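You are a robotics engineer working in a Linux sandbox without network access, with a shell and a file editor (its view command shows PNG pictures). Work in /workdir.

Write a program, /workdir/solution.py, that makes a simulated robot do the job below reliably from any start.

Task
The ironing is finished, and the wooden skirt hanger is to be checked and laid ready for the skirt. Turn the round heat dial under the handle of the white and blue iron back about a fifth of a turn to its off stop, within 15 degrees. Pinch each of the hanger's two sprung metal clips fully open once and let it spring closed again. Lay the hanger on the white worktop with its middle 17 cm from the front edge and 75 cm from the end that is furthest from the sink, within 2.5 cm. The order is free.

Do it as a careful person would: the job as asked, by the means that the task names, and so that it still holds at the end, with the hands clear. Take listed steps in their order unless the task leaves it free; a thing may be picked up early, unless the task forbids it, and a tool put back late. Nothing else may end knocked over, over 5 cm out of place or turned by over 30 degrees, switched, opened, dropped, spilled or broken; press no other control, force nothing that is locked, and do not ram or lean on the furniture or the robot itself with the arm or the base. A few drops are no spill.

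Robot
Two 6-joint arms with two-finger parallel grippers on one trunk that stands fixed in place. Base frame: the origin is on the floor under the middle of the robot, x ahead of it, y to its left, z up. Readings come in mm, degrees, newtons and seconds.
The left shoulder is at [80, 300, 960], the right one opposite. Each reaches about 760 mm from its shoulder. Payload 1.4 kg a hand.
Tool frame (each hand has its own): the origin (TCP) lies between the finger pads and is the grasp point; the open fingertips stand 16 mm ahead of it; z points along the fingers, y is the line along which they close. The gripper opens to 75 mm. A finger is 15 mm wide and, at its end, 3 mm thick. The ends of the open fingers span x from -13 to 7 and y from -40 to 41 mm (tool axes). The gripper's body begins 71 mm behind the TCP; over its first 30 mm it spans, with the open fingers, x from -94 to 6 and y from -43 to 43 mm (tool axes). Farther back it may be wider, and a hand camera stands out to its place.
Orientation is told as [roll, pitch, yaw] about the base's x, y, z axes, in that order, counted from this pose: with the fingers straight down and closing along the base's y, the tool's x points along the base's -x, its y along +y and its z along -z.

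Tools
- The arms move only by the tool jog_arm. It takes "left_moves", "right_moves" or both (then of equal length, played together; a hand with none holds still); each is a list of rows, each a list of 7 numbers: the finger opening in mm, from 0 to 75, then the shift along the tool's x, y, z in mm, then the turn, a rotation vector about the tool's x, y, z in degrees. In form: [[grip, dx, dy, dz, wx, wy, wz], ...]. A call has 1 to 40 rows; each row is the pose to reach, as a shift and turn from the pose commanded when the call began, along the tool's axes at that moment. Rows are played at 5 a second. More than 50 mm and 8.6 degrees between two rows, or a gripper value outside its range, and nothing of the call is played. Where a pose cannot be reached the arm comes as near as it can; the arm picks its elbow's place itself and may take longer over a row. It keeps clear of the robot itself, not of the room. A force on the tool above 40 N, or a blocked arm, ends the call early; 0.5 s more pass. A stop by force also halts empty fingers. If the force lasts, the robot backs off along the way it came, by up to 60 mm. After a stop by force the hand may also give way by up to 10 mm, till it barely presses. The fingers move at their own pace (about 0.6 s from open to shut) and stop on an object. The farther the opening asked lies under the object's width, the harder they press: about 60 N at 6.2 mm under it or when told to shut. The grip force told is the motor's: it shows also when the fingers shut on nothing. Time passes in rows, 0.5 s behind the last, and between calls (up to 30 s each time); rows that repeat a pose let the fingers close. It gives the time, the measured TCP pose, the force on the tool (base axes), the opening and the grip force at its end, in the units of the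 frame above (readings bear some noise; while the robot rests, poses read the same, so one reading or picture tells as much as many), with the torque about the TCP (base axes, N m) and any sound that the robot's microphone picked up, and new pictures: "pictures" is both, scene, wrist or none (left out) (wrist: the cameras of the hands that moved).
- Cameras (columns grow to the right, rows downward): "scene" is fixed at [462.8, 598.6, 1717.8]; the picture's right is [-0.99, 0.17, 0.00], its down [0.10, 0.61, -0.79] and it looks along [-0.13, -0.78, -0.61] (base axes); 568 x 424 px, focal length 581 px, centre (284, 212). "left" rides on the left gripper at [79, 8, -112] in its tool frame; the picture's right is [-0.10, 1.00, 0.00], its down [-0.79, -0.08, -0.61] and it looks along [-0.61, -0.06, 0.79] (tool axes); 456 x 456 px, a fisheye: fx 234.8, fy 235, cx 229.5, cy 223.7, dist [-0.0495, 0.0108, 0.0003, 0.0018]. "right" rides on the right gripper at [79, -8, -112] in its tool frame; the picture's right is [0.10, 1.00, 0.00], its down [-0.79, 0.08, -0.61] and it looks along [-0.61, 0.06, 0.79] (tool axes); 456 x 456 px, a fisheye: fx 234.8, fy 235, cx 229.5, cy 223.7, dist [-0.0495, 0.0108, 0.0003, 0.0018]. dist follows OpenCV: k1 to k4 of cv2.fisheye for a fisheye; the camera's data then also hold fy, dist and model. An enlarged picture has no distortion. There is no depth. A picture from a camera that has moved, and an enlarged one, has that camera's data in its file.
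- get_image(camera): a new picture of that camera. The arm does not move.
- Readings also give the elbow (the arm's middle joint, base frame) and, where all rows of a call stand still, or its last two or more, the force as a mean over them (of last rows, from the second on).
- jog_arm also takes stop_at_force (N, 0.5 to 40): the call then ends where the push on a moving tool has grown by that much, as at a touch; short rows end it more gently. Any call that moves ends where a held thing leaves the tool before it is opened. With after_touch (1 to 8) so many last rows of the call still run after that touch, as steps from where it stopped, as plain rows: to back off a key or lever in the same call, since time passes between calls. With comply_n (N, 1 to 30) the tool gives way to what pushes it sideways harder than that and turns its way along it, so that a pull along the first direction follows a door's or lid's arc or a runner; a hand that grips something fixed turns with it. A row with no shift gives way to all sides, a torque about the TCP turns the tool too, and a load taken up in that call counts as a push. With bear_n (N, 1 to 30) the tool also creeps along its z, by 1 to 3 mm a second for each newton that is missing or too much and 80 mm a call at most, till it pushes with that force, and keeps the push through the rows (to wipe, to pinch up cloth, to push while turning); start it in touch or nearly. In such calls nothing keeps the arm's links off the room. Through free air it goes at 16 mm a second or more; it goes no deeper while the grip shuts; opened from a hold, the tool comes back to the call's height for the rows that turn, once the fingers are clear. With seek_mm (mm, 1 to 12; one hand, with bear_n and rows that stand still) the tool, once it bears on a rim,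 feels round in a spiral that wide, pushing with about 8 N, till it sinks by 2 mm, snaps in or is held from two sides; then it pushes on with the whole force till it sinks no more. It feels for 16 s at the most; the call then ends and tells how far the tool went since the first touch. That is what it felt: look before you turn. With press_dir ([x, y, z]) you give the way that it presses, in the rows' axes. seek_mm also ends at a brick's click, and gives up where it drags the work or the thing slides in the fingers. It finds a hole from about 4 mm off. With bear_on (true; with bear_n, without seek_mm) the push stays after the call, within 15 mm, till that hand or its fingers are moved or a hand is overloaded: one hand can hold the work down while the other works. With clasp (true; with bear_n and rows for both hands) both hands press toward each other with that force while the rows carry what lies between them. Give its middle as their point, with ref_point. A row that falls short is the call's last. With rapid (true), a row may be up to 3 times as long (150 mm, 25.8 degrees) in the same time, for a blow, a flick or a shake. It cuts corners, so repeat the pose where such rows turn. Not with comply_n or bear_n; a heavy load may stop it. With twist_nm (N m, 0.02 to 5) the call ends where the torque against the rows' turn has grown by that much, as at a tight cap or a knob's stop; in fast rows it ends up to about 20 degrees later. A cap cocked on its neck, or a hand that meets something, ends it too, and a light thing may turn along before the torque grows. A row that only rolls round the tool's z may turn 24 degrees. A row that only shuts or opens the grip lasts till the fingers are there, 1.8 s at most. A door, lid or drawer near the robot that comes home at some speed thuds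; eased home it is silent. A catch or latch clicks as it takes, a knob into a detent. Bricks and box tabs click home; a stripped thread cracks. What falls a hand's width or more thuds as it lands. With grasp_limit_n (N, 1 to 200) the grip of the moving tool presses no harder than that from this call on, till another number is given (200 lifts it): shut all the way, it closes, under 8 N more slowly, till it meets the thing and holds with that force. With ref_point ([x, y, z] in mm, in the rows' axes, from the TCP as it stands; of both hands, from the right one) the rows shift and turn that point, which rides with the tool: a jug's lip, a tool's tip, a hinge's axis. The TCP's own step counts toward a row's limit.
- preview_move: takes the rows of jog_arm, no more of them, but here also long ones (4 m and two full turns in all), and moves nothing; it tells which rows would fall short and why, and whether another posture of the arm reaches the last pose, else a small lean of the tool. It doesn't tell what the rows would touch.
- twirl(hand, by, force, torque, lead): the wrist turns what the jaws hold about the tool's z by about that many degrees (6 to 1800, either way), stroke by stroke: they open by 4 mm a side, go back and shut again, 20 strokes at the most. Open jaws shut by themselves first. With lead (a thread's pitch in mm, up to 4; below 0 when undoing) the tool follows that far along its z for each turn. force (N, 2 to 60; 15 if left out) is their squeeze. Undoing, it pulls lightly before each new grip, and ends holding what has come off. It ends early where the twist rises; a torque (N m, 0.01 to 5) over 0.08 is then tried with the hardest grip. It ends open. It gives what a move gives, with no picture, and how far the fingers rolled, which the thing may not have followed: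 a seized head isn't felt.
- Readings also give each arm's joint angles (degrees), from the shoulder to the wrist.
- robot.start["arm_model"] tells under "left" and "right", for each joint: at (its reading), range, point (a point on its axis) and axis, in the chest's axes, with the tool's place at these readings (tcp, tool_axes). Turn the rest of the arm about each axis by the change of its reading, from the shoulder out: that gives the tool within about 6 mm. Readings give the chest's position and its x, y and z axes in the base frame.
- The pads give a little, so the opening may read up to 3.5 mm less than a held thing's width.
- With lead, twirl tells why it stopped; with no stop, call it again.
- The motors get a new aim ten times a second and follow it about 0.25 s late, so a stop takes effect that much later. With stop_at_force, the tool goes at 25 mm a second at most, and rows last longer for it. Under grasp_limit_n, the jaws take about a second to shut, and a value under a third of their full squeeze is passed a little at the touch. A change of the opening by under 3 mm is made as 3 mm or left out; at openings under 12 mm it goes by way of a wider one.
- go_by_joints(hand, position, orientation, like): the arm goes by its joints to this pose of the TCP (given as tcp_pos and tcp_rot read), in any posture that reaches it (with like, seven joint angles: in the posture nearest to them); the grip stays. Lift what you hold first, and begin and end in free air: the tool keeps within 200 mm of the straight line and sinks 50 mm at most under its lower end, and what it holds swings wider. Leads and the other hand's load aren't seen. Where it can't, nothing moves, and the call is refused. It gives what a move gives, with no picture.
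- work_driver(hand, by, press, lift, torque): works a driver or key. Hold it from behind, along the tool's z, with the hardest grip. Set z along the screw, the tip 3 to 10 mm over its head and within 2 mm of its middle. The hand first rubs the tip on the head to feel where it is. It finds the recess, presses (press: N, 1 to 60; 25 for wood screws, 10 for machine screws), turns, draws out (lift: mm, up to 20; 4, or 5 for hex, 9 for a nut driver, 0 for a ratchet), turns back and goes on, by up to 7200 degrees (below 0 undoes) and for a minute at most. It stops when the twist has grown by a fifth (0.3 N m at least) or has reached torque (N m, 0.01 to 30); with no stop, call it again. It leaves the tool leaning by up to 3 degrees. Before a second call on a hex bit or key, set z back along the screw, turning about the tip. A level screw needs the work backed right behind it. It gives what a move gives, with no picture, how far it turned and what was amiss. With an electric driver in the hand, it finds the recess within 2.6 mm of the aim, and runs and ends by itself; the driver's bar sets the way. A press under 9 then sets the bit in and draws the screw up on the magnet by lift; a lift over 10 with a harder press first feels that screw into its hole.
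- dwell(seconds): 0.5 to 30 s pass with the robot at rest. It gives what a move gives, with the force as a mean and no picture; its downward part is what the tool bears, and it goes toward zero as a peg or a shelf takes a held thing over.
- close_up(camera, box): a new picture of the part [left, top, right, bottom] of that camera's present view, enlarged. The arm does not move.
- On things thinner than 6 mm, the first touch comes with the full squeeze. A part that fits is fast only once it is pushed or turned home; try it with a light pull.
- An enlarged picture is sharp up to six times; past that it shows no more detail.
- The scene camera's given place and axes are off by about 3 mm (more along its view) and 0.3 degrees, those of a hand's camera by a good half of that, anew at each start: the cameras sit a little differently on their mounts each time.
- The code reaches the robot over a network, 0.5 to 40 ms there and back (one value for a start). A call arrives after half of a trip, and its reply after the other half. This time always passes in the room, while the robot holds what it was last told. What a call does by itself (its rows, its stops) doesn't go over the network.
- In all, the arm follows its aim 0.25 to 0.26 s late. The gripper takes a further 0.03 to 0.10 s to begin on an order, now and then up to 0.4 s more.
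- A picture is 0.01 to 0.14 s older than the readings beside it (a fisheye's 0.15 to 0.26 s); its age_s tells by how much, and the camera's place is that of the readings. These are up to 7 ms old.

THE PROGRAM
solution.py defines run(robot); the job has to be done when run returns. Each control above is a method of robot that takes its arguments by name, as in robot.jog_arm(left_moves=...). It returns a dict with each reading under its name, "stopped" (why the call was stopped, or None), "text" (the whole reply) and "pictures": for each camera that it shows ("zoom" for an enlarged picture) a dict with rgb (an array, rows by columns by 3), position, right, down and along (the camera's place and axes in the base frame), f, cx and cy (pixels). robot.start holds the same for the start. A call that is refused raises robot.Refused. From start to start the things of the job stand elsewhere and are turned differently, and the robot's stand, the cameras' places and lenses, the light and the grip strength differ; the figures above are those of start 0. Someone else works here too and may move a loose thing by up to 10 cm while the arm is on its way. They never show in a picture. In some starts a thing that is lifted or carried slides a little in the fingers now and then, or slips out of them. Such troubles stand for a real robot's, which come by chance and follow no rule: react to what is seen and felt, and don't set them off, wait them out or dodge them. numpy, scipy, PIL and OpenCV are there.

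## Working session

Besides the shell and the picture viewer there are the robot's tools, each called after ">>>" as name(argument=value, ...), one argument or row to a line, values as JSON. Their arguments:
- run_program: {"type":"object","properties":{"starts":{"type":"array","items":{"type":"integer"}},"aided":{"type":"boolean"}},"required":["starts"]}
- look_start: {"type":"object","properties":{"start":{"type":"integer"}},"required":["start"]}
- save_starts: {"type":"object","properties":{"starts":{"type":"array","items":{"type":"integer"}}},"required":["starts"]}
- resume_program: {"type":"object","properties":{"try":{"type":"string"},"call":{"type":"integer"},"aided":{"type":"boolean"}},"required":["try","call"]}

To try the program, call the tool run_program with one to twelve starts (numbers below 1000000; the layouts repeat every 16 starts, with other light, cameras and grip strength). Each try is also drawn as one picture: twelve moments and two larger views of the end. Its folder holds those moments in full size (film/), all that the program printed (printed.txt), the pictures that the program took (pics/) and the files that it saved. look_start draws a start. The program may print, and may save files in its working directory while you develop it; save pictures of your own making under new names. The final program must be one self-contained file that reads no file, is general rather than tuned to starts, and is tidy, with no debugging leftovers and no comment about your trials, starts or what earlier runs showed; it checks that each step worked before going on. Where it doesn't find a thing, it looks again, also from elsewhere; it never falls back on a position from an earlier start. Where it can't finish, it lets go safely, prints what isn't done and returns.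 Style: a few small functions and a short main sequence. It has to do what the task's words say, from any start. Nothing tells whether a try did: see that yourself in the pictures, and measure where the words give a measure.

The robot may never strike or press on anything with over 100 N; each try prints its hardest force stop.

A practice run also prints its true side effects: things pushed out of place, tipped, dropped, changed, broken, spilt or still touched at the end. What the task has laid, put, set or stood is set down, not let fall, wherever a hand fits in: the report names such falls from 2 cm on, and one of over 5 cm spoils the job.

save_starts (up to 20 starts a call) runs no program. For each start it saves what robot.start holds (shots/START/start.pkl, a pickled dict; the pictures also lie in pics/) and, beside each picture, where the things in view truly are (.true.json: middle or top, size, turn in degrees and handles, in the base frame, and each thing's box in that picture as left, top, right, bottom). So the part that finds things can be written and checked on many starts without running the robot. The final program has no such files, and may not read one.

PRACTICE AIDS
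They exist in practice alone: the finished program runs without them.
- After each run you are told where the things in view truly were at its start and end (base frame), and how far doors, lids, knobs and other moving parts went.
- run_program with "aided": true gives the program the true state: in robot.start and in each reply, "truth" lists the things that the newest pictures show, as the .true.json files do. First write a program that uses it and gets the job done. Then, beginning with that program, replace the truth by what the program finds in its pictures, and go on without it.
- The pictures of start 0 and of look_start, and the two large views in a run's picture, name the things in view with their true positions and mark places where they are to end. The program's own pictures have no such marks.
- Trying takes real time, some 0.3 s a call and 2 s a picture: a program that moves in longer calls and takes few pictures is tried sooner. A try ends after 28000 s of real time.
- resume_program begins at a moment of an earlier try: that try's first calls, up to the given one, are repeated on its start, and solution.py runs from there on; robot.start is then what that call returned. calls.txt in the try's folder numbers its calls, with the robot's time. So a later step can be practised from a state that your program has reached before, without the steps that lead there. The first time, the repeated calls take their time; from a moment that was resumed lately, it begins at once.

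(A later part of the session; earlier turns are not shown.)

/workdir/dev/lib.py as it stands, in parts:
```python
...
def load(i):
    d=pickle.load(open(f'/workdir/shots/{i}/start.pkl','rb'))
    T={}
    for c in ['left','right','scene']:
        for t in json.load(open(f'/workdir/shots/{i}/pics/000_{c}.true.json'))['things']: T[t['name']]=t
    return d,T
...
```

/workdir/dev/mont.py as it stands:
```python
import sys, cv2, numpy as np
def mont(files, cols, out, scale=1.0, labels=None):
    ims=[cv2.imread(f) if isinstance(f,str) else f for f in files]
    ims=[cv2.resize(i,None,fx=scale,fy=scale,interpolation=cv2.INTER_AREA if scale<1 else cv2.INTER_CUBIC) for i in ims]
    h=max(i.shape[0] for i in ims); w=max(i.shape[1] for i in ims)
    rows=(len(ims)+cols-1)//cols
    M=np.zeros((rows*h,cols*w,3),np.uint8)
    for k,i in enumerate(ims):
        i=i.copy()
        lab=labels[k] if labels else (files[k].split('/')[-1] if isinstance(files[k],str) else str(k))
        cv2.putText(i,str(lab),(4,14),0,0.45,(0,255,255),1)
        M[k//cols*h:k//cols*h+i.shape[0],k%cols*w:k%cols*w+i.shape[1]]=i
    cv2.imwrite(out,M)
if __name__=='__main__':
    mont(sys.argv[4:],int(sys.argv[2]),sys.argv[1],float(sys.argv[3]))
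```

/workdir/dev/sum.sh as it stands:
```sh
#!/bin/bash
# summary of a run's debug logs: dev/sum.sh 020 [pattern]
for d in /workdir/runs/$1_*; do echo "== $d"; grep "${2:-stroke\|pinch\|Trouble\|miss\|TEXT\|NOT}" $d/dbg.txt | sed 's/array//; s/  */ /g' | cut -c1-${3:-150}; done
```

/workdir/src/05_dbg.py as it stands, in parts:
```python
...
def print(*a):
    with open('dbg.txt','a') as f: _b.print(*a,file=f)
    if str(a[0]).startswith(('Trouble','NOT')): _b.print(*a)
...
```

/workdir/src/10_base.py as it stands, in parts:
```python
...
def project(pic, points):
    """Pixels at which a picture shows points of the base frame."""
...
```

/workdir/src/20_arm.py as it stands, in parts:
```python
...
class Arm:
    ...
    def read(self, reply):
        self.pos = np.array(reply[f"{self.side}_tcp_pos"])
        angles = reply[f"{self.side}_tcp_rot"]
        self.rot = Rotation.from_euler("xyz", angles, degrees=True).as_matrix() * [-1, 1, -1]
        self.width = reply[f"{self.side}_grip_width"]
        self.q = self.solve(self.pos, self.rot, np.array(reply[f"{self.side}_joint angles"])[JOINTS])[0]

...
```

```bash
cd /workdir && dev/sum.sh 022 'stroke\|pinch \|Trouble\|miss\|TEXT\|NOT\|goal\|fetch\| bar' 170
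```

```text
== /workdir/runs/022_start35
TEXT ['heard: click']
stroke end [-15. 0.1 4.1] lag [ 1.3 33.8 -1.9] F [0.9 5.3 4.5]
goal [519.2 86.1 910. ] yaw 1.00 [15.4 3.2 3.9 0.7]
right bar [72] [ 1. 11.7] -2.7
right bar [72] [-0.1 11.5] -3.0
fetch [471.9 -41.3 916. ] [-1. 0.1 0. ] (1, 30)
left bar [60] [ 3.5 11.7] 1.0
left bar [64] [ 5.9 13.1] 1.6
 pinch -1 0 err [ 0.2 0.2 -1.3] lag [-2.4 -1.6 1.3] w 45.2 
TEXT ['heard: thud']
 pinch -1 0 err [-1. -0.1 -1.7] lag [-1.5 -2.4 0.8] w 18.4 
 pinch 1 0 err [ 1. -0.2 -1. ] lag [-3.8 -1.7 -1.6] w 46.2 
TEXT ['heard: thud']
 pinch 1 0 err [ 0.5 -0.9 -3.5] lag [-4.2 -3.1 -3.8] w 18.0 
miss 7.7
fetch [541.4 94.6 916. ] [-0.9 0.4 0. ] (1, 20)
left bar [70] [1.2 8.6] 1.1
left bar [76] [2.8 9.6] 1.1
miss 8.0
fetch [541.7 89.9 916. ] [-0.9 0.4 0. ] (1, 20)
left bar [72] [0.1 8.4] 1.0
left bar [83] [-13.3 -57.6] 1.8
Trouble in the step 'lay the hanger in its place': the hanger is no longer where it was seen
miss 77.5
fetch [525.5 15.5 916. ] [-0.9 0.4 0. ] (1, 25)
left bar [68] [ 0.4 10.7] 1.5
left bar [72] [ 2.3 11.4] 1.7
miss 2.3
== /workdir/runs/022_start37
stroke end [-20.6 -25.5 2.3] lag [ 0.9 8. -0.1] F [0.3 1.1 1.2]
stroke end [-22.2 -40.3 3. ] lag [-0.3 8. 0.8] F [-1.2 0.8 -0.3]
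stroke end [-20.1 -38.7 1.9] lag [2.9 9.4 0.8] F [-0.4 1.2 -0.2]
TEXT ['heard: click']
stroke end [-18.7 -1.8 4.1] lag [ 8.5 56.5 2.1] F [2. 9.4 6.3]
goal [524.3 101.2 910. ] yaw 1.00 [14.9 0.8 3.9 1.2]
right bar [68] [-4.1 -2.8] 1.9
right bar [67] [-3.1 -3.3] 1.3
fetch [489.3 -25.9 916. ] [-1. 0.2 0. ] (1, 25)
left bar [66] [-4.1 -4.5] -1.9
left bar [65] [-5.2 -6.4] -2.0
 pinch -1 0 err [-0.6 1.1 1.2] lag [-1.7 -2.4 2.6] w 45.1 
TEXT ['heard: thud']
 pinch -1 0 err [-1.6 -0.1 -0.8] lag [-1.2 -3.6 0.4] w 19.4 
 pinch 1 0 err [ 0.9 -0.7 -2.9] lag [-3.2 -2.6 -2.6] w 46.3 
TEXT ['heard: thud']
 pinch 1 0 err [ 0.6 -0.5 -1.8] lag [-2.6 -2.1 -1.7] w 19.2 
miss 7.5
fetch [543. 102.1 916. ] [-0.9 0.4 0. ] (1, 20)
left bar [66] [-2.6 -2.2] -2.4
left bar [70] [-3.7 -2.5] -2.4
miss 3.4
== /workdir/runs/022_start38
TEXT ['heard: click']
stroke end [-17.5 2.5 1.7] lag [ 3. 36.1 -1.2] F [-0.3 6.8 2.1]
goal [471.2 67.2 910. ] yaw 0.75 [19.5 1.7 4.3 2.2]
right bar [71] [ 1.8 -9.9] 1.9
right bar [66] [ 1.7 -9. ] 1.9
fetch [421.3 -25.5 916. ] [-1. 0.2 0. ] (1, 20)
left bar [66] [-1.6 0.1] 1.5
left bar [62] [-0.4 0.5] 1.9
 pinch -1 0 err [ 1.1 -0.1 -1.4] lag [-3.2 -2.9 -0.5] w 45.2 
TEXT ['heard: thud']
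 pinch -1 0 err [-0.6 -0.4 -1.3] lag [-1.6 -3.5 -0.6] w 18.1 
 pinch 1 0 err [-0. -0.6 -2. ] lag [-2.2 -3.6 -3.5] w 46.1 
TEXT ['heard: thud']
 pinch 1 0 err [-0.2 -0.6 -2.5] lag [-2.2 -4. -3.8] w 17.9 
miss 5.7
== /workdir/runs/022_start39
TEXT ['heard: click']
stroke end [-16.1 0.8 1.7] lag [ 1.3 36.2 -4. ] F [0.1 6.1 2. ]
goal [468.4 47.1 910. ] yaw 0.75 [17.8 2.5 5.1 2.4]
right bar [74] [3.2 0.7] -1.7
right bar [74] None None
Trouble in the step 'pinch both clips': the hanger is no longer where it was seen
right bar [74] [2.9 0.9] -1.6
right bar [71] [3.1 0.1] -1.8
fetch [417.1 -34.8 916. ] [-1. 0.2 0. ] (1, 20)
left bar [61] [ 0.9 -8.6] 1.0
left bar [61] [ 3.2 -7.4] 0.8
TEXT ['stopped in row 8 (left hand): the held thing left the tool; the commanded pose is now the measured one']
Trouble in the step 'pinch both clips': the left arm stopped in row 8 (left hand): the held thing left the tool; the commanded pose is now the measured one
fetch [411.9 -37.1 916. ] [-1. 0.2 0. ] (1, 20)
left bar [58] [ 1.2 -8.6] 1.0
left bar [58] [ 2.3 -7.3] 0.9
 pinch -1 0 err [ 0.3 0.2 -1.4] lag [-2.9 -2.6 3.1] w 45.0 
TEXT ['heard: thud']
 pinch -1 0 err [-1.3 -0.2 -1.6] lag [-1.5 -3.4 2.6] w 17.4 
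 pinch 1 0 err [-0.4 -2.3 -3.6] lag [-2.2 -3.7 -3.2] w 45.6 
TEXT ['heard: thud']
 pinch 1 0 err [-0.7 -2.2 -3.8] lag [-2.1 -4.1 -3.3] w 17.4 
miss 9.8
fetch [489.2 44.8 916. ] [-0.8 0.5 0. ] (1, 20)
left bar [73] [ 2.5 -6.2] 1.3
left bar [72] [ 1.8 -5. ] 1.3
miss 5.0
== /workdir/runs/022_start40
TEXT ['heard: click']
stroke end [-15.1 2.1 9.6] lag [ 2. 36.4 -3.9] F [0. 7.2 2.7]
goal [460.4 38. 910. ] yaw 1.00 [21.8 2.1 4.3 1.8]
right bar [72] [16. 11.4] -2.5
right bar [72] [14.3 14.1] -2.4
fetch [398.1 -46.2 916. ] [-1. 0.1 0. ] (1, 20)
left bar [60] [ 5.8 -13.1] -0.9
left bar [58] [ 5.4 -9.9] -1.2
 pinch -1 0 err [-0.5 2.7 0.6] lag [-2.1 -3. 3.8] w 45.1 
TEXT ['heard: thud']
 pinch -1 0 err [-2.1 -0.2 -1.2] lag [-0.6 -3.4 0.4] w 17.3 
 pinch 1 0 err [ 0.1 -0.5 -2.4] lag [-2.8 -3.2 -3.1] w 46.4 
TEXT ['heard: thud']
 pinch 1 0 err [ 0.1 -2. -7.4] lag [-4.5 -5.6 -7.5] w 17.3 
miss 10.4
fetch [476.9 34. 916. ] [-0.8 0.5 0. ] (1, 20)
left bar [71] [ 9.1 -7.8] -0.9
left bar [66] [ 7.5 -5.3] -1.0
miss 6.7
fetch [476.4 37.7 916. ] [-0.8 0.5 0. ] (1, 20)
left bar [71] [ 8.7 -7.4] -1.0
left bar [50] [30.6 58.1] -1.1
Trouble in the step 'lay the hanger in its place': the hanger is no longer where it was seen
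miss 62.0
fetch [499.3 101.7 916. ] [-0.8 0.6 0. ] (1, 20)
left bar [74] [10.8 -4.8] -1.1
left bar [65] [ 8.9 -2.6] -1.3
miss 4.7
== /workdir/runs/022_start41
TEXT ['heard: click']
stroke end [-16.2 1.8 3.8] lag [ 3.7 35.4 1.6] F [-0.5 5.8 1.6]
goal [463.1 111.1 910. ] yaw 1.00 [20.3 0.7 5.2 1.5]
right bar [70] [ 8.5 -13.5] 0.5
right bar [69] [ 9.6 -13.1] -0.6
fetch [404.6 -21. 916. ] [-1. 0.2 0. ] (1, 20)
left bar [63] [9.5 0.4] -2.2
left bar [63] None None
Trouble in the step 'pinch both clips': the hanger is no longer where it was seen
fetch [468.3 -46.1 916. ] [-1. 0.2 0. ] (1, 25)
left bar [64] [ 8.6 -1. ] -0.2
left bar [62] [10.4 -0.3] -0.3
 pinch -1 0 err [ 2. 0. -1.5] lag [-4.1 -1.2 0.3] w 45.2 
TEXT ['heard: thud']
 pinch -1 0 err [ 0.6 -0.3 -0.2] lag [-2.3 -0.8 0.9] w 19.3 
 pinch 1 0 err [-0.3 -0.2 -2.6] lag [-2.5 -3.4 -3. ] w 46.3 
TEXT ['heard: thud']
 pinch 1 0 err [-0.2 0.8 0.2] lag [-1.8 -2. -0.4] w 18.8 
miss 5.0
```

>>> run_program(
  starts=[42,43,44,45,46],
)

```text
start 42: the program ran to its end; ended at 255 s after 142 calls; force stops 0; side effects: none; picture: runs/023_start42/film.png
truly, at the start (base frame, mm): steam iron heat dial middle [575.0, -521.0, 1018.0], turned to 70.0 degrees (shut 0.0, open 270.0); skirt hanger left clip middle [581.0, -158.0, 923.0], turned to -0.0 degrees (shut 0.0, open 22.0); skirt hanger right clip middle [361.0, -158.0, 923.0], turned to -0.0 degrees (shut 0.0, open 22.0); skirt hanger middle [471.0, -179.0, 916.0], turned -180.0 degrees; white worktop top [480.0, -100.0, 910.0], turned -180.0 degrees; washer programme dial middle [299.0, 220.0, 754.0], turned to 0.0 degrees (shut 0.0, open 300.0); washer start button middle [305.0, 423.0, 730.0], slid to -0.0 (shut 0.0, open 3.0); washer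 extra rinse button middle [305.0, 467.0, 730.0], slid to -0.0 (shut 0.0, open 3.0); steam iron middle [569.0, -519.0, 1035.0], turned 160.0 degrees; washer spin speed button middle [305.0, 511.0, 730.0], slid to -0.0 (shut 0.0, open 3.0); steam iron cord middle [621.0, -588.0, 918.0]
truly, at the end (base frame, mm): steam iron heat dial middle [575.0, -521.0, 1018.0], turned to 0.0 degrees (shut 0.0, open 270.0); skirt hanger left clip middle [590.0, 60.0, 923.0], turned to -0.0 degrees (shut 0.0, open 22.0); skirt hanger right clip middle [394.0, 159.0, 923.0], turned to -0.0 degrees (shut 0.0, open 22.0); skirt hanger middle [483.0, 91.0, 916.0], turned 153.0 degrees; white worktop top [480.0, -100.0, 910.0], turned -180.0 degrees; washer extra rinse button middle [305.0, 467.0, 730.0], slid to -0.0 (shut 0.0, open 3.0); washer spin speed button middle [305.0, 511.0, 730.0], slid to -0.0 (shut 0.0, open 3.0); washer start button middle [305.0, 423.0, 730.0], slid to -0.0 (shut 0.0, open 3.0); steam iron middle [569.0, -519.0, 1035.0], turned 160.0 degrees; detergent drawer middle [367.0, 660.0, 736.0], slid to 0.0 (shut 0.0, open 150.0); washer programme dial middle [299.0, 220.0, 754.0], turned to 0.0 degrees (shut 0.0, open 300.0); steam iron cord middle [621.0, -588.0, 918.0]
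truly, parts that move: steam iron heat dial turns from 0 (shut) to 270 (open) degrees: 70 at the start, -0 to 70 on the way, 0 at the end; skirt hanger left clip turns from 0 (shut) to 22 (open) degrees: -0 at the start, -0 to 22 on the way, -0 at the end; skirt hanger right clip turns from 0 (shut) to 22 (open) degrees: -0 at the start, -0 to 22 on the way, -0 at the end; washer programme dial turns from 0 (shut) to 300 (open) degrees: 0 at the start, 0 to 0 on the way, 0 at the end; washer start button slides from 0 (shut) to 3 (open) mm: -0 at the start, -0 to -0 on the way, -0 at the end; washer extra rinse button slides from 0 (shut) to 3 (open) mm: -0 at the start, -0 to -0 on the way, -0 at the end; washer spin speed button slides from 0 (shut) to 3 (open) mm: -0 at the start, -0 to -0 on the way, -0 at the end; detergent drawer slides from 0 (shut) to 150 (open) mm: 0 at the start, 0 to 0 on the way, 0 at the end

start 43: the program ran to its end; ended at 226 s after 121 calls; force stops 0; side effects: none; picture: runs/023_start43/film.png
truly, at the start (base frame, mm): steam iron heat dial middle [575.0, -571.0, 1018.0], turned to 70.0 degrees (shut 0.0, open 270.0); skirt hanger left clip middle [554.0, -148.0, 923.0], turned to -0.0 degrees (shut 0.0, open 22.0); skirt hanger right clip middle [334.0, -148.0, 923.0], turned to -0.0 degrees (shut 0.0, open 22.0); skirt hanger middle [444.0, -169.0, 916.0], turned -180.0 degrees; white worktop top [480.0, -150.0, 910.0], turned -180.0 degrees; washer programme dial middle [299.0, 170.0, 754.0], turned to 0.0 degrees (shut 0.0, open 300.0); washer start button middle [305.0, 373.0, 730.0], slid to -0.0 (shut 0.0, open 3.0); washer extra rinse button middle [305.0, 417.0, 730.0], slid to -0.0 (shut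 0.0, open 3.0); washer spin speed button middle [305.0, 461.0, 730.0], slid to -0.0 (shut 0.0, open 3.0); steam iron middle [569.0, -569.0, 1035.0], turned 160.0 degrees; steam iron cord middle [621.0, -638.0, 918.0]; detergent drawer middle [367.0, 610.0, 736.0], slid to 0.0 (shut 0.0, open 150.0); handkerchief middle [718.0, 422.0, 918.0], its own corners [[817.0, 533.0, 919.0], [610.0, 518.0, 918.0], [619.0, 311.0, 918.0], [826.0, 324.0, 918.0]], 100% lying open
truly, at the end (base frame, mm): steam iron heat dial middle [575.0, -571.0, 1018.0], turned to 0.0 degrees (shut 0.0, open 270.0); skirt hanger left clip middle [585.0, 10.0, 923.0], turned to -0.0 degrees (shut 0.0, open 22.0); skirt hanger right clip middle [395.0, 120.0, 923.0], turned to -0.0 degrees (shut 0.0, open 22.0); skirt hanger middle [479.0, 47.0, 916.0], turned 150.0 degrees; white worktop top [480.0, -150.0, 910.0], turned -180.0 degrees; washer spin speed button middle [305.0, 461.0, 730.0], slid to -0.0 (shut 0.0, open 3.0); washer extra rinse button middle [305.0, 417.0, 730.0], slid to -0.0 (shut 0.0, open 3.0); washer start button middle [305.0, 373.0, 730.0], slid to -0.0 (shut 0.0, open 3.0); detergent drawer middle [367.0, 610.0, 736.0], slid to 0.0 (shut 0.0, open 150.0); steam iron middle [569.0, -569.0, 1035.0], turned 160.0 degrees; boiler mains switch middle [211.0, -687.0, 1101.0], turned to 10.0 degrees (shut -10.0, open 10.0); washer programme dial middle [299.0, 170.0, 754.0], turned to 0.0 degrees (shut 0.0, open 300.0)
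truly, parts that move: steam iron heat dial turns from 0 (shut) to 270 (open) degrees: 70 at the start, -0 to 70 on the way, 0 at the end; skirt hanger left clip turns from 0 (shut) to 22 (open) degrees: -0 at the start, -0 to 22 on the way, -0 at the end; skirt hanger right clip turns from 0 (shut) to 22 (open) degrees: -0 at the start, -0 to 22 on the way, -0 at the end; washer programme dial turns from 0 (shut) to 300 (open) degrees: 0 at the start, 0 to 0 on the way, 0 at the end; washer start button slides from 0 (shut) to 3 (open) mm: -0 at the start, -0 to -0 on the way, -0 at the end; washer extra rinse button slides from 0 (shut) to 3 (open) mm: -0 at the start, -0 to -0 on the way, -0 at the end; washer spin speed button slides from 0 (shut) to 3 (open) mm: -0 at the start, -0 to -0 on the way, -0 at the end; detergent drawer slides from 0 (shut) to 150 (open) mm: 0 at the start, 0 to 0 on the way, 0 at the end

start 44: the program ran to its end; ended at 377 s after 194 calls; force stops 0; side effects: none; picture: runs/023_start44/film.png
truly, at the start (base frame, mm): steam iron heat dial middle [575.0, -521.0, 1018.0], turned to 70.0 degrees (shut 0.0, open 270.0); skirt hanger left clip middle [587.0, -230.0, 923.0], turned to -0.0 degrees (shut 0.0, open 22.0); skirt hanger right clip middle [367.0, -230.0, 923.0], turned to -0.0 degrees (shut 0.0, open 22.0); skirt hanger middle [477.0, -251.0, 916.0], turned -180.0 degrees; white worktop top [480.0, -100.0, 910.0], turned -180.0 degrees; washer extra rinse button middle [305.0, 467.0, 730.0], slid to -0.0 (shut 0.0, open 3.0); washer spin speed button middle [305.0, 511.0, 730.0], slid to -0.0 (shut 0.0, open 3.0); washer start button middle [305.0, 423.0, 730.0], slid to -0.0 (shut 0.0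, open 3.0); boiler mains switch middle [211.0, -637.0, 1101.0], turned to 10.0 degrees (shut -10.0, open 10.0); steam iron middle [569.0, -519.0, 1035.0], turned 160.0 degrees; detergent drawer middle [367.0, 660.0, 736.0], slid to 0.0 (shut 0.0, open 150.0); washer programme dial middle [299.0, 220.0, 754.0], turned to 0.0 degrees (shut 0.0, open 300.0); steam iron cord middle [621.0, -588.0, 918.0]
truly, at the end (base frame, mm): steam iron heat dial middle [575.0, -521.0, 1018.0], turned to 0.0 degrees (shut 0.0, open 270.0); skirt hanger left clip middle [607.0, 79.0, 923.0], turned to -0.0 degrees (shut 0.0, open 22.0); skirt hanger right clip middle [410.0, 178.0, 923.0], turned to -0.0 degrees (shut 0.0, open 22.0); skirt hanger middle [499.0, 110.0, 916.0], turned 153.0 degrees; white worktop top [480.0, -100.0, 910.0], turned -180.0 degrees; washer programme dial middle [299.0, 220.0, 754.0], turned to 0.0 degrees (shut 0.0, open 300.0); washer start button middle [305.0, 423.0, 730.0], slid to -0.0 (shut 0.0, open 3.0); washer extra rinse button middle [305.0, 467.0, 730.0], slid to -0.0 (shut 0.0, open 3.0); boiler mains switch middle [211.0, -637.0, 1101.0], turned to 10.0 degrees (shut -10.0, open 10.0); steam iron middle [569.0, -519.0, 1035.0], turned 160.0 degrees; washer spin speed button middle [305.0, 511.0, 730.0], slid to -0.0 (shut 0.0, open 3.0); steam iron cord middle [621.0, -588.0, 918.0]
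truly, parts that move: steam iron heat dial turns from 0 (shut) to 270 (open) degrees: 70 at the start, -0 to 70 on the way, 0 at the end; skirt hanger left clip turns from 0 (shut) to 22 (open) degrees: -0 at the start, -0 to 22 on the way, -0 at the end; skirt hanger right clip turns from 0 (shut) to 22 (open) degrees: -0 at the start, -0 to 22 on the way, -0 at the end; washer extra rinse button slides from 0 (shut) to 3 (open) mm: -0 at the start, -0 to -0 on the way, -0 at the end; washer spin speed button slides from 0 (shut) to 3 (open) mm: -0 at the start, -0 to -0 on the way, -0 at the end; washer start button slides from 0 (shut) to 3 (open) mm: -0 at the start, -0 to -0 on the way, -0 at the end; boiler mains switch turns from -10 (shut) to 10 (open) degrees: 10 at the start, 10 to 10 on the way, 10 at the end; detergent drawer slides from 0 (shut) to 150 (open) mm: 0 at the start, 0 to 0 on the way, 0 at the end
Trouble in the step 'pinch both clips': the right arm stopped in row 7 (right hand): the held thing left the tool; the commanded pose is now the measured one
Trouble in the step 'pinch both clips': the left arm stopped in row 14 (left hand): the held thing left the tool; the commanded pose is now the measured one
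Trouble in the step 'lay the hanger in its place': the hanger was not found
Trouble in the step 'lay the hanger in its place': the hanger was not found
Trouble in the step 'lay the hanger in its place': the hanger was not found
Trouble in the step 'lay the hanger in its place': the hanger was not found
Trouble in the step 'lay the hanger in its place': the hanger was not found
NOT DONE: lay the hanger in its place

start 45: the program ran to its end; ended at 213 s after 118 calls; force stops 0; side effects: none; picture: runs/023_start45/film.png
truly, at the start (base frame, mm): steam iron heat dial middle [575.0, -521.0, 1018.0], turned to 70.0 degrees (shut 0.0, open 270.0); skirt hanger left clip middle [575.0, -186.0, 923.0], turned to -0.0 degrees (shut 0.0, open 22.0); skirt hanger right clip middle [355.0, -186.0, 923.0], turned to -0.0 degrees (shut 0.0, open 22.0); skirt hanger middle [465.0, -207.0, 916.0], turned -180.0 degrees; white worktop top [480.0, -100.0, 910.0], turned -180.0 degrees; washer programme dial middle [299.0, 220.0, 754.0], turned to 0.0 degrees (shut 0.0, open 300.0); washer start button middle [305.0, 423.0, 730.0], slid to -0.0 (shut 0.0, open 3.0); washer extra rinse button middle [305.0, 467.0, 730.0], slid to -0.0 (shut 0.0, open 3.0); steam iron middle [569.0, -519.0, 1035.0], turned 160.0 degrees; washer spin speed button middle [305.0, 511.0, 730.0], slid to -0.0 (shut 0.0, open 3.0); steam iron cord middle [621.0, -588.0, 918.0]
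truly, at the end (base frame, mm): steam iron heat dial middle [575.0, -521.0, 1018.0], turned to 0.0 degrees (shut 0.0, open 270.0); skirt hanger left clip middle [592.0, 64.0, 923.0], turned to -0.0 degrees (shut 0.0, open 22.0); skirt hanger right clip middle [397.0, 166.0, 923.0], turned to -0.0 degrees (shut 0.0, open 22.0); skirt hanger middle [485.0, 96.0, 916.0], turned 152.0 degrees; white worktop top [480.0, -100.0, 910.0], turned -180.0 degrees; washer spin speed button middle [305.0, 511.0, 730.0], slid to -0.0 (shut 0.0, open 3.0); washer extra rinse button middle [305.0, 467.0, 730.0], slid to -0.0 (shut 0.0, open 3.0); washer start button middle [305.0, 423.0, 730.0], slid to -0.0 (shut 0.0, open 3.0); boiler mains switch middle [211.0, -637.0, 1101.0], turned to 10.0 degrees (shut -10.0, open 10.0); steam iron middle [569.0, -519.0, 1035.0], turned 160.0 degrees; detergent drawer middle [367.0, 660.0, 736.0], slid to 0.0 (shut 0.0, open 150.0); washer programme dial middle [299.0, 220.0, 754.0], turned to 0.0 degrees (shut 0.0, open 300.0); steam iron cord middle [621.0, -588.0, 918.0]
truly, parts that move: steam iron heat dial turns from 0 (shut) to 270 (open) degrees: 70 at the start, -0 to 70 on the way, 0 at the end; skirt hanger left clip turns from 0 (shut) to 22 (open) degrees: -0 at the start, -0 to 22 on the way, -0 at the end; skirt hanger right clip turns from 0 (shut) to 22 (open) degrees: -0 at the start, -0 to 22 on the way, -0 at the end; washer programme dial turns from 0 (shut) to 300 (open) degrees: 0 at the start, 0 to 0 on the way, 0 at the end; washer start button slides from 0 (shut) to 3 (open) mm: -0 at the start, -0 to -0 on the way, -0 at the end; washer extra rinse button slides from 0 (shut) to 3 (open) mm: -0 at the start,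 -0 to -0 on the way, -0 at the end; washer spin speed button slides from 0 (shut) to 3 (open) mm: -0 at the start, -0 to -0 on the way, -0 at the end; detergent drawer slides from 0 (shut) to 150 (open) mm: 0 at the start, 0 to 0 on the way, 0 at the end

start 46: the program ran to its end; ended at 254 s after 135 calls; force stops 0; side effects: none; picture: runs/023_start46/film.png
truly, at the start (base frame, mm): steam iron heat dial middle [575.0, -621.0, 1018.0], turned to 70.0 degrees (shut 0.0, open 270.0); skirt hanger left clip middle [551.0, -194.0, 923.0], turned to -0.0 degrees (shut 0.0, open 22.0); skirt hanger right clip middle [331.0, -194.0, 923.0], turned to -0.0 degrees (shut 0.0, open 22.0); skirt hanger middle [441.0, -215.0, 916.0], turned -180.0 degrees; white worktop top [480.0, -200.0, 910.0], turned -180.0 degrees; washer start button middle [305.0, 323.0, 730.0], slid to -0.0 (shut 0.0, open 3.0); washer extra rinse button middle [305.0, 367.0, 730.0], slid to -0.0 (shut 0.0, open 3.0); washer spin speed button middle [305.0, 411.0, 730.0], slid to -0.0 (shut 0.0, open 3.0); washer programme dial middle [299.0, 120.0, 754.0], turned to 0.0 degrees (shut 0.0, open 300.0); steam iron middle [569.0, -619.0, 1035.0], turned 160.0 degrees; detergent drawer middle [367.0, 560.0, 736.0], slid to 0.0 (shut 0.0, open 150.0); handkerchief middle [718.0, 372.0, 918.0], its own corners [[817.0, 483.0, 919.0], [610.0, 468.0, 918.0], [619.0, 261.0, 918.0], [826.0, 274.0, 918.0]], 100% lying open
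truly, at the end (base frame, mm): steam iron heat dial middle [575.0, -621.0, 1018.0], turned to 0.0 degrees (shut 0.0, open 270.0); skirt hanger left clip middle [583.0, -43.0, 923.0], turned to -0.0 degrees (shut 0.0, open 22.0); skirt hanger right clip middle [403.0, 83.0, 923.0], turned to -0.0 degrees (shut 0.0, open 22.0); skirt hanger middle [481.0, 3.0, 916.0], turned 145.0 degrees; white worktop top [480.0, -200.0, 910.0], turned -180.0 degrees; washer spin speed button middle [305.0, 411.0, 730.0], slid to -0.0 (shut 0.0, open 3.0); washer extra rinse button middle [305.0, 367.0, 730.0], slid to -0.0 (shut 0.0, open 3.0); detergent drawer middle [367.0, 560.0, 736.0], slid to 0.0 (shut 0.0, open 150.0); washer start button middle [305.0, 323.0, 730.0], slid to -0.0 (shut 0.0, open 3.0); bucket handle middle [349.0, -69.0, 666.0], turned to -0.0 degrees (shut 0.0, open 200.0); steam iron middle [569.0, -619.0, 1035.0], turned 160.0 degrees
truly, parts that move: steam iron heat dial turns from 0 (shut) to 270 (open) degrees: 70 at the start, -0 to 70 on the way, 0 at the end; skirt hanger left clip turns from 0 (shut) to 22 (open) degrees: -0 at the start, -0 to 22 on the way, -0 at the end; skirt hanger right clip turns from 0 (shut) to 22 (open) degrees: -0 at the start, -0 to 22 on the way, -0 at the end; washer start button slides from 0 (shut) to 3 (open) mm: -0 at the start, -0 to -0 on the way, -0 at the end; washer extra rinse button slides from 0 (shut) to 3 (open) mm: -0 at the start, -0 to -0 on the way, -0 at the end; washer spin speed button slides from 0 (shut) to 3 (open) mm: -0 at the start, -0 to -0 on the way, -0 at the end; washer programme dial turns from 0 (shut) to 300 (open) degrees: 0 at the start, 0 to 0 on the way, 0 at the end; detergent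 drawer slides from 0 (shut) to 150 (open) mm: 0 at the start, 0 to 0 on the way, 0 at the end
Trouble in the step 'pinch both clips': the hanger is no longer where it was seen
```

```bash
cd /workdir && dev/sum.sh 023 'stroke\|Trouble\|miss\|TEXT\|NOT\|goal\|fetch\| bar' 170 | grep -v thud; ls runs/023_start44/pics | tail -40 | tr '\n' ' '
```

```text
== /workdir/runs/023_start42
stroke end [-18.3 -29. 6.7] lag [ 0.1 5.7 -0.5] F [-0.6 2.3 1.2]
TEXT ['heard: click']
stroke end [-13.8 1. 6.2] lag [ 3.8 48.3 0.3] F [0.5 8.8 4.1]
goal [473.8 94.2 910. ] yaw 0.75 [16.7 9.3 4.4 2.1]
right bar [73] [-1.4 -2.1] -1.1
right bar [71] [-0.6 -3.7] -1.3
fetch [425.5 -26.6 916. ] [-1. 0.2 0. ] (1, 20)
left bar [63] [-5. -6.3] 1.2
left bar [62] [-6.4 -6.2] 1.1
miss 9.0
fetch [492.7 92.5 916. ] [-0.9 0.4 0. ] (1, 20)
left bar [72] [-4.4 -3.7] 0.5
left bar [74] [-6.1 -3.2] 0.3
miss 4.5
== /workdir/runs/023_start43
TEXT ['heard: click']
stroke end [-18.1 2.3 5.2] lag [ 2.2 34.7 1.5] F [0.6 5.9 3.6]
goal [467.9 54.2 910. ] yaw 1.25 [18.8 1.6 4.7 2.2]
right bar [71] [ 6.2 -13.5] 1.0
right bar [68] [47.6 18.3] -2.2
fetch [414.5 -22.8 916. ] [-1. 0.2 0. ] (1, 20)
left bar [60] [ 1.9 -14.2] -0.6
left bar [58] [ 2.2 -13.2] 0.1
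miss 9.2
fetch [487.1 52. 916. ] [-0.9 0.5 0. ] (1, 20)
left bar [72] [ 2.9 -12.9] -0.7
left bar [70] [ 1.9 -12. ] -0.6
miss 6.0
== /workdir/runs/023_start44
stroke end [-16.8 -27.4 3.1] lag [ 0.8 7. -0.6] F [-0.3 1.8 1.5]
TEXT ['heard: click']
stroke end [-13.7 -1.7 2.5] lag [ 3.2 45.8 -0.7] F [0.2 8.8 5.1]
goal [468.3 102.2 910. ] yaw 1.00 [14.9 2.2 4.4 1. ]
right bar [72] [ 0.4 -4.7] -1.1
right bar [69] [ 1.4 -6. ] -1.0
TEXT ['stopped in row 7 (right hand): the held thing left the tool; the commanded pose is now the measured one']
Trouble in the step 'pinch both clips': the right arm stopped in row 7 (right hand): the held thing left the tool; the commanded pose is now the measured one
right bar [72] [-0.8 -5.3] -0.9
right bar [70] [ 0.4 -6.7] -0.7
fetch [419.4 -28.5 916. ] [-1. 0.2 0. ] (1, 20)
left bar [63] [ 9.3 23.6] 1.4
left bar [60] [ 8.3 21.9] 2.2
TEXT ['stopped in row 14 (left hand): the held thing left the tool; the commanded pose is now the measured one']
Trouble in the step 'pinch both clips': the left arm stopped in row 14 (left hand): the held thing left the tool; the commanded pose is now the measured one
fetch [398.5 -48. 916. ] [-0.7 0.7 0. ] (1, 20)
left bar [63] [ 8.1 23.2] 1.7
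left bar [67] [ 9.4 21. ] 2.2
Trouble in the step 'lay the hanger in its place': the hanger was not found
Trouble in the step 'lay the hanger in its place': the hanger was not found
Trouble in the step 'lay the hanger in its place': the hanger was not found
Trouble in the step 'lay the hanger in its place': the hanger was not found
Trouble in the step 'lay the hanger in its place': the hanger was not found
NOT DONE: lay the hanger in its place
== /workdir/runs/023_start45
stroke end [-16.4 -29.3 6.6] lag [-0. 5. -0.6] F [1.5 3.2 4.8]
TEXT ['heard: click']
stroke end [-13.8 -2.5 4.3] lag [ 1. 46. -2.8] F [-0.1 9.3 2.8]
goal [471.5 92.2 910. ] yaw 1.00 [20.2 1.1 4.2 0.8]
right bar [73] [-1.9 3.6] -3.8
right bar [74] [-1.4 4. ] -3.5
fetch [424.2 -35.3 916. ] [-1. 0.1 0. ] (1, 20)
left bar [63] [-1.5 3.7] 1.3
left bar [64] [-0.8 5.9] 2.1
miss 5.3
== /workdir/runs/023_start46
TEXT ['heard: click']
stroke end [-18.3 1.5 3.8] lag [ 4.1 34.1 -2.6] F [0.7 5.7 2.4]
goal [466.1 1.2 910. ] yaw 1.25 [14. 0.2 5.4 1.3]
right bar [72] [6.5 1.4] 1.4
right bar [73] [ 40.1 -43.6] -1.2
Trouble in the step 'pinch both clips': the hanger is no longer where it was seen
right bar [73] [6.7 1.5] 1.0
right bar [69] [6.4 1.3] 1.4
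fetch [410.2 -35. 916. ] [-1. 0.2 0. ] (1, 20)
left bar [52] [ 7.7 -5.9] -2.9
left bar [55] [ 8.4 -4.8] -1.9
miss 6.9
fetch [486.5 1.8 916. ] [-0.8 0.6 0. ] (1, 20)
left bar [74] [ 6.5 -4.9] -1.0
left bar [69] [ 7.5 -3.3] -0.8
miss 1.8
114_left.json 114_left.png 128_scene.json 128_scene.png 133_left.json 133_left.png 135_left.json 135_left.png 149_right.json 149_right.png 151_right.json 151_right.png 153_right.json 153_right.png 161_right.json 161_right.png 163_right.json 163_right.png 165_right.json 165_right.png 186_scene.json 186_scene.png 189_scene.json 189_scene.png 194_scene.json 194_scene.png 197_scene.json 197_scene.png 202_scene.json 202_scene.png 205_scene.json 205_scene.png 210_scene.json 210_scene.png 213_scene.json 213_scene.png 218_scene.json 218_scene.png 221_scene.json 221_scene.png 
```

View /workdir/runs/023_start44/film.png

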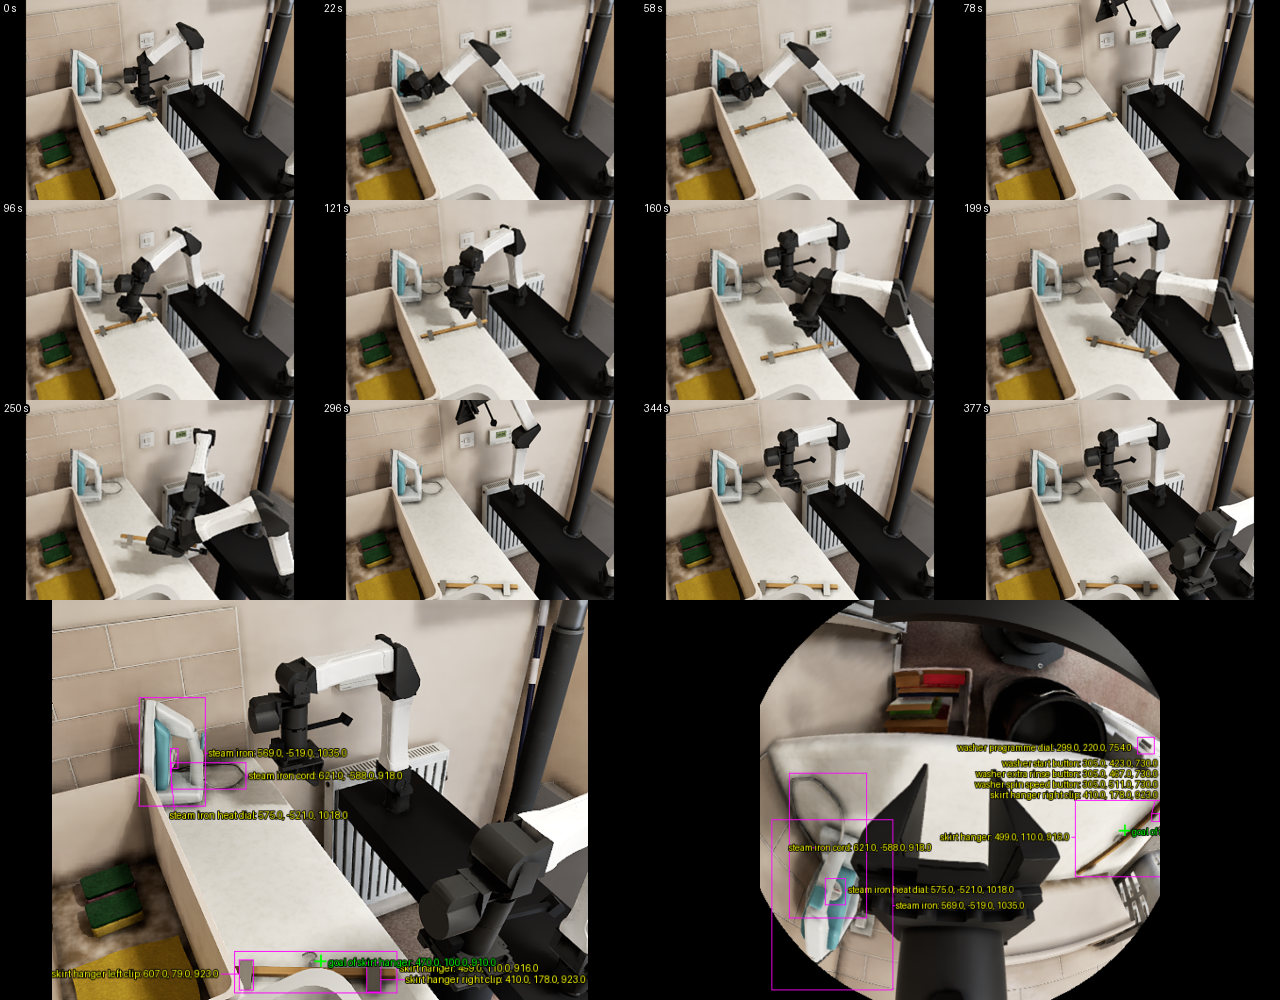

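```bash
cd /workdir && cat dev/use.py dev/lib.py | head -80; cat > /tmp/a.py <<'E'
exec(open('/workdir/dev/use.py').read())
import glob,json
for s in range(16):
    j=json.load(open(glob.glob(f'/workdir/shots/{s}/pics/*scene.json')[0]))
    t={x['name']:x for x in json.load(open(glob.glob(f'/workdir/shots/{s}/pics/*scene.true.json')[0]))} if 0 else None
    print(s,{k:j[k] for k in ('position','f')}, np.round(j['along'],2))
E
python3 /tmp/a.py
```

```text
import glob,sys,pickle
sys.path.insert(0,'/workdir/dev')
for f in sorted(glob.glob('/workdir/src/[0-8]*.py')): exec(compile(open(f).read(),f,'exec'))
from mont import mont
import lib
def draw(im,pic,P,c=(0,255,255),s=1,closed=False):
    cv2.polylines(im,[np.int32(((project(pic,P)+.5)*s-.5)*16)],closed,c,1,cv2.LINE_AA,4)
def dots(im,px,c=(0,0,255),s=1,r=1):
    for p in np.reshape(px,(-1,2)): cv2.circle(im,tuple(np.int32(((p+.5)*s-.5)*16).tolist()),r*16,c,-1,cv2.LINE_AA,4)
def bgr(pic,s=1): return cv2.resize(np.ascontiguousarray(pic['rgb'][:,:,::-1]),None,fx=s,fy=s,interpolation=cv2.INTER_CUBIC)
import builtins; print=builtins.print
import json,pickle,cv2,numpy as np
def load(i):
    d=pickle.load(open(f'/workdir/shots/{i}/start.pkl','rb'))
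    T={}
    for c in ['left','right','scene']:
        for t in json.load(open(f'/workdir/shots/{i}/pics/000_{c}.true.json'))['things']: T[t['name']]=t
    return d,T
def pic(path):
    p=json.load(open(path.replace('.png','.json')))
    p={k:(np.array(v) if isinstance(v,list) else v) for k,v in p.items()}
    p['rgb']=cv2.imread(path)[:,:,::-1].copy()
    return p
def proj(p,X):
    X=np.asarray(X,float); d=X-p['position']
    x,y,z=d@p['right'],d@p['down'],d@p['along']
    if p.get('model')=='fisheye':
        r=np.hypot(x,y)+1e-9; t=np.arctan2(r,z); k=p['dist']
        td=t*(1+k[0]*t**2+k[1]*t**4+k[2]*t**6+k[3]*t**8)
        return np.stack([p['cx']+p['f']*td*x/r,p['cy']+p['fy']*td*y/r],-1)
    return np.stack([p['cx']+p['f']*x/z,p['cy']+p['f']*y/z],-1)
def rectify(p,o,u,v,w,h,s=1.0):
    a,b=np.meshgrid(np.arange(w)/s,np.arange(h)/s)
    X=np.array(o)+a[...,None]*np.array(u)+b[...,None]*np.array(v)
    m=proj(p,X).astype(np.float32)
    return cv2.remap(p['rgb'],m[...,0],m[...,1],cv2.INTER_LINEAR)
def truecam(i):
    d,T=load(i); p=dict(d['pictures']['scene'])
    r=[]
    for t in json.load(open(f'/workdir/shots/{i}/pics/000_scene.true.json'))['things']:
        if 'box' in t and t['name'] in ('steam iron heat dial','skirt hanger left clip','skirt hanger right clip'):
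            b=np.array(t['box']); r.append((b[:2]+b[2:])/2-proj(p,t['centre']))
    r=np.mean(r,0); p['cx']+=r[0]; p['cy']+=r[1]
    return p,T
0 {'position': [462.8, 598.6, 1717.8], 'f': 580.9} [-0.1 -0.8 -0.6]
1 {'position': [376.7, 656.6, 2108.7], 'f': 551.1} [ 0.  -0.6 -0.8]
2 {'position': [-22.3, 628.0, 1724.8], 'f': 387.8} [ 0.4 -0.6 -0.7]
3 {'position': [663.4, 600.1, 1661.1], 'f': 574.1} [-0.3 -0.8 -0.6]
4 {'position': [554.1, 623.9, 1662.2], 'f': 412.4} [-0.1 -0.7 -0.7]
5 {'position': [393.8, 613.2, 1688.2], 'f': 450.5} [ 0.  -0.8 -0.7]
6 {'position': [628.0, 534.8, 1735.6], 'f': 582.5} [-0.3 -0.7 -0.6]
7 {'position': [764.6, 505.9, 1687.3], 'f': 582.5} [-0.4 -0.7 -0.6]
8 {'position': [552.2, 495.1, 1794.8], 'f': 554.0} [-0.2 -0.7 -0.7]
9 {'position': [798.8, 406.2, 1884.7], 'f': 483.1} [-0.3 -0.5 -0.8]
10 {'position': [673.2, 598.8, 1632.2], 'f': 582.5} [-0.3 -0.8 -0.6]
11 {'position': [669.8, 325.3, 1878.5], 'f': 434.5} [-0.3 -0.5 -0.8]
12 {'position': [715.4, 805.7, 2103.4], 'f': 582.5} [-0.2 -0.7 -0.7]
13 {'position': [652.0, 648.3, 1573.8], 'f': 582.5} [-0.3 -0.8 -0.5]
14 {'position': [258.5, 534.0, 1791.2], 'f': 496.2} [ 0.1 -0.7 -0.7]
15 {'position': [800.9, 813.5, 2042.3], 'f': 582.5} [-0.3 -0.6 -0.7]
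```

View /workdir/runs/023_start44/pics/189_scene.png

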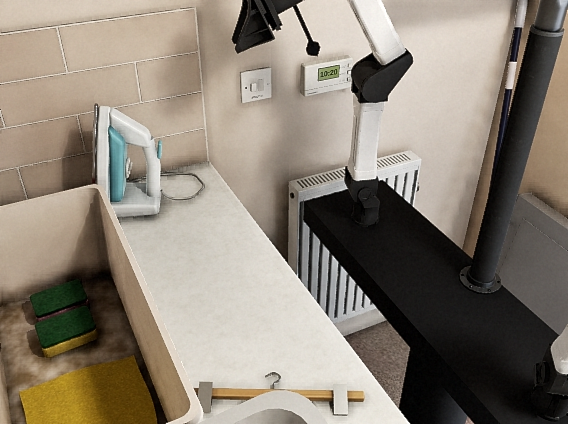

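>>> save_starts(
  starts=[200,201,202,203,204,205,206,207,208,209,210,211,212,213,214,215,216,217,218,219],
)

```text
shots/200: start.pkl, pics/000_scene.true.json, pics/000_right.true.json, pics/000_left.true.json
shots/201: start.pkl, pics/000_scene.true.json, pics/000_right.true.json, pics/000_left.true.json
shots/202: start.pkl, pics/000_scene.true.json, pics/000_right.true.json, pics/000_left.true.json
shots/203: start.pkl, pics/000_scene.true.json, pics/000_right.true.json, pics/000_left.true.json
shots/204: start.pkl, pics/000_scene.true.json, pics/000_right.true.json, pics/000_left.true.json
shots/205: start.pkl, pics/000_scene.true.json, pics/000_right.true.json, pics/000_left.true.json
shots/206: start.pkl, pics/000_scene.true.json, pics/000_right.true.json, pics/000_left.true.json
shots/207: start.pkl, pics/000_scene.true.json, pics/000_right.true.json, pics/000_left.true.json
shots/208: start.pkl, pics/000_scene.true.json, pics/000_right.true.json, pics/000_left.true.json
shots/209: start.pkl, pics/000_scene.true.json, pics/000_right.true.json, pics/000_left.true.json
shots/210: start.pkl, pics/000_scene.true.json, pics/000_right.true.json, pics/000_left.true.json
shots/211: start.pkl, pics/000_scene.true.json, pics/000_right.true.json, pics/000_left.true.json
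shots/212: start.pkl, pics/000_scene.true.json, pics/000_right.true.json, pics/000_left.true.json
shots/213: start.pkl, pics/000_scene.true.json, pics/000_right.true.json, pics/000_left.true.json
shots/214: start.pkl, pics/000_scene.true.json, pics/000_right.true.json, pics/000_left.true.json
shots/215: start.pkl, pics/000_scene.true.json, pics/000_right.true.json, pics/000_left.true.json
shots/216: start.pkl, pics/000_scene.true.json, pics/000_right.true.json, pics/000_left.true.json
shots/217: start.pkl, pics/000_scene.true.json, pics/000_right.true.json, pics/000_left.true.json
shots/218: start.pkl, pics/000_scene.true.json, pics/000_right.true.json, pics/000_left.true.json
shots/219: start.pkl, pics/000_scene.true.json, pics/000_right.true.json, pics/000_left.true.json
```

>>> save_starts(
  starts=[220,221,222,223,224,225,226,227,228,229,230,231,232,233,234,235,236,237,238,239],
)

```text
shots/220: start.pkl, pics/000_scene.true.json, pics/000_right.true.json, pics/000_left.true.json
shots/221: start.pkl, pics/000_scene.true.json, pics/000_right.true.json, pics/000_left.true.json
shots/222: start.pkl, pics/000_scene.true.json, pics/000_right.true.json, pics/000_left.true.json
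shots/223: start.pkl, pics/000_scene.true.json, pics/000_right.true.json, pics/000_left.true.json
shots/224: start.pkl, pics/000_scene.true.json, pics/000_right.true.json, pics/000_left.true.json
shots/225: start.pkl, pics/000_scene.true.json, pics/000_right.true.json, pics/000_left.true.json
shots/226: start.pkl, pics/000_scene.true.json, pics/000_right.true.json, pics/000_left.true.json
shots/227: start.pkl, pics/000_scene.true.json, pics/000_right.true.json, pics/000_left.true.json
shots/228: start.pkl, pics/000_scene.true.json, pics/000_right.true.json, pics/000_left.true.json
shots/229: start.pkl, pics/000_scene.true.json, pics/000_right.true.json, pics/000_left.true.json
shots/230: start.pkl, pics/000_scene.true.json, pics/000_right.true.json, pics/000_left.true.json
shots/231: start.pkl, pics/000_scene.true.json, pics/000_right.true.json, pics/000_left.true.json
shots/232: start.pkl, pics/000_scene.true.json, pics/000_right.true.json, pics/000_left.true.json
shots/233: start.pkl, pics/000_scene.true.json, pics/000_right.true.json, pics/000_left.true.json
shots/234: start.pkl, pics/000_scene.true.json, pics/000_right.true.json, pics/000_left.true.json
shots/235: start.pkl, pics/000_scene.true.json, pics/000_right.true.json, pics/000_left.true.json
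shots/236: start.pkl, pics/000_scene.true.json, pics/000_right.true.json, pics/000_left.true.json
shots/237: start.pkl, pics/000_scene.true.json, pics/000_right.true.json, pics/000_left.true.json
shots/238: start.pkl, pics/000_scene.true.json, pics/000_right.true.json, pics/000_left.true.json
shots/239: start.pkl, pics/000_scene.true.json, pics/000_right.true.json, pics/000_left.true.json
```

```bash
cd /workdir; cat > /tmp/a.py <<'E'
exec(open('/workdir/dev/use.py').read())
import glob,json
for s in list(range(16))+list(range(200,220)):
    d,T=lib.load(s); p=d['pictures']['scene']
    top=np.array(T['white worktop'].get('top') or T['white worktop']['centre'])
    goal=top+[-10,200,0]
    print(s,s%16,np.round(p['position']-top),round(p['f']),p['rgb'].shape[:2],project(p,goal).round(),project(p,top+[-150,-550,0]).round())
E
python3 /tmp/a.py
```

```text
0 0 [-17. 749. 808.] 581 (424, 568) [222. 405.] [251. 150.]
1 1 [-153.  707. 1199.] 551 (424, 568) [235. 342.] [306. 116.]
2 2 [-502.  628.  815.] 388 (424, 568) [203. 270.] [363. 143.]
3 3 [133. 700. 751.] 574 (424, 568) [263. 406.] [226. 151.]
4 4 [ 24. 674. 752.] 412 (424, 568) [253. 324.] [261. 129.]
5 5 [-136.  713.  778.] 450 (424, 568) [232. 337.] [305. 139.]
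6 6 [148. 685. 826.] 582 (424, 568) [270. 403.] [224. 141.]
7 7 [285. 656. 777.] 582 (424, 568) [300. 396.] [192. 152.]
8 8 [ 72. 645. 885.] 554 (424, 568) [259. 399.] [242. 132.]
9 9 [319. 506. 975.] 483 (424, 568) [322. 308.] [200.  96.]
10 10 [193. 699. 722.] 582 (424, 568) [291. 407.] [233. 156.]
11 11 [190. 475. 968.] 434 (424, 568) [302. 313.] [222.  93.]
12 12 [ 235.  906. 1193.] 582 (424, 568) [281. 349.] [245. 149.]
13 13 [172. 748. 664.] 582 (424, 568) [281. 404.] [239. 169.]
14 14 [-222.  734.  881.] 496 (424, 568) [220. 345.] [323. 141.]
15 15 [ 321.  814. 1132.] 582 (424, 568) [297. 353.] [228. 146.]
200 8 [232. 545. 909.] 441 (424, 568) [301. 313.] [217. 104.]
201 9 [ 300.  696. 1180.] 582 (424, 568) [301. 355.] [219. 132.]
202 10 [ 71. 584. 888.] 527 (424, 568) [265. 397.] [241. 127.]
203 11 [ 44. 653. 885.] 553 (424, 568) [247. 399.] [240. 133.]
204 12 [-254.  653.  981.] 503 (424, 568) [225. 351.] [349. 140.]
205 13 [223. 476. 912.] 427 (424, 568) [307. 312.] [213.  98.]
206 14 [314. 723. 740.] 582 (424, 568) [295. 387.] [192. 166.]
207 15 [-207.  672.  880.] 468 (424, 568) [225. 344.] [325. 139.]
208 0 [ 52. 561. 960.] 424 (424, 568) [268. 322.] [252. 105.]
209 1 [258. 645. 677.] 582 (424, 568) [292. 410.] [185. 160.]
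210 2 [-425.  858. 1137.] 506 (424, 568) [229. 284.] [356. 130.]
211 3 [-457.  713. 1205.] 485 (424, 568) [230. 279.] [377. 131.]
212 4 [-80. 699. 744.] 426 (424, 568) [232. 330.] [279. 135.]
213 5 [-366.  739.  688.] 380 (424, 568) [226. 270.] [353. 141.]
214 6 [220. 612. 859.] 582 (424, 568) [293. 400.] [202. 132.]
215 7 [151. 792. 679.] 582 (424, 568) [265. 397.] [237. 172.]
216 8 [-91. 781. 770.] 472 (424, 568) [228. 333.] [282. 139.]
217 9 [ 97. 772. 872.] 582 (424, 568) [258. 391.] [246. 149.]
218 10 [188. 528. 891.] 420 (424, 568) [295. 315.] [225. 105.]
219 11 [-310.  659.  881.] 379 (424, 568) [214. 285.] [316. 127.]
```

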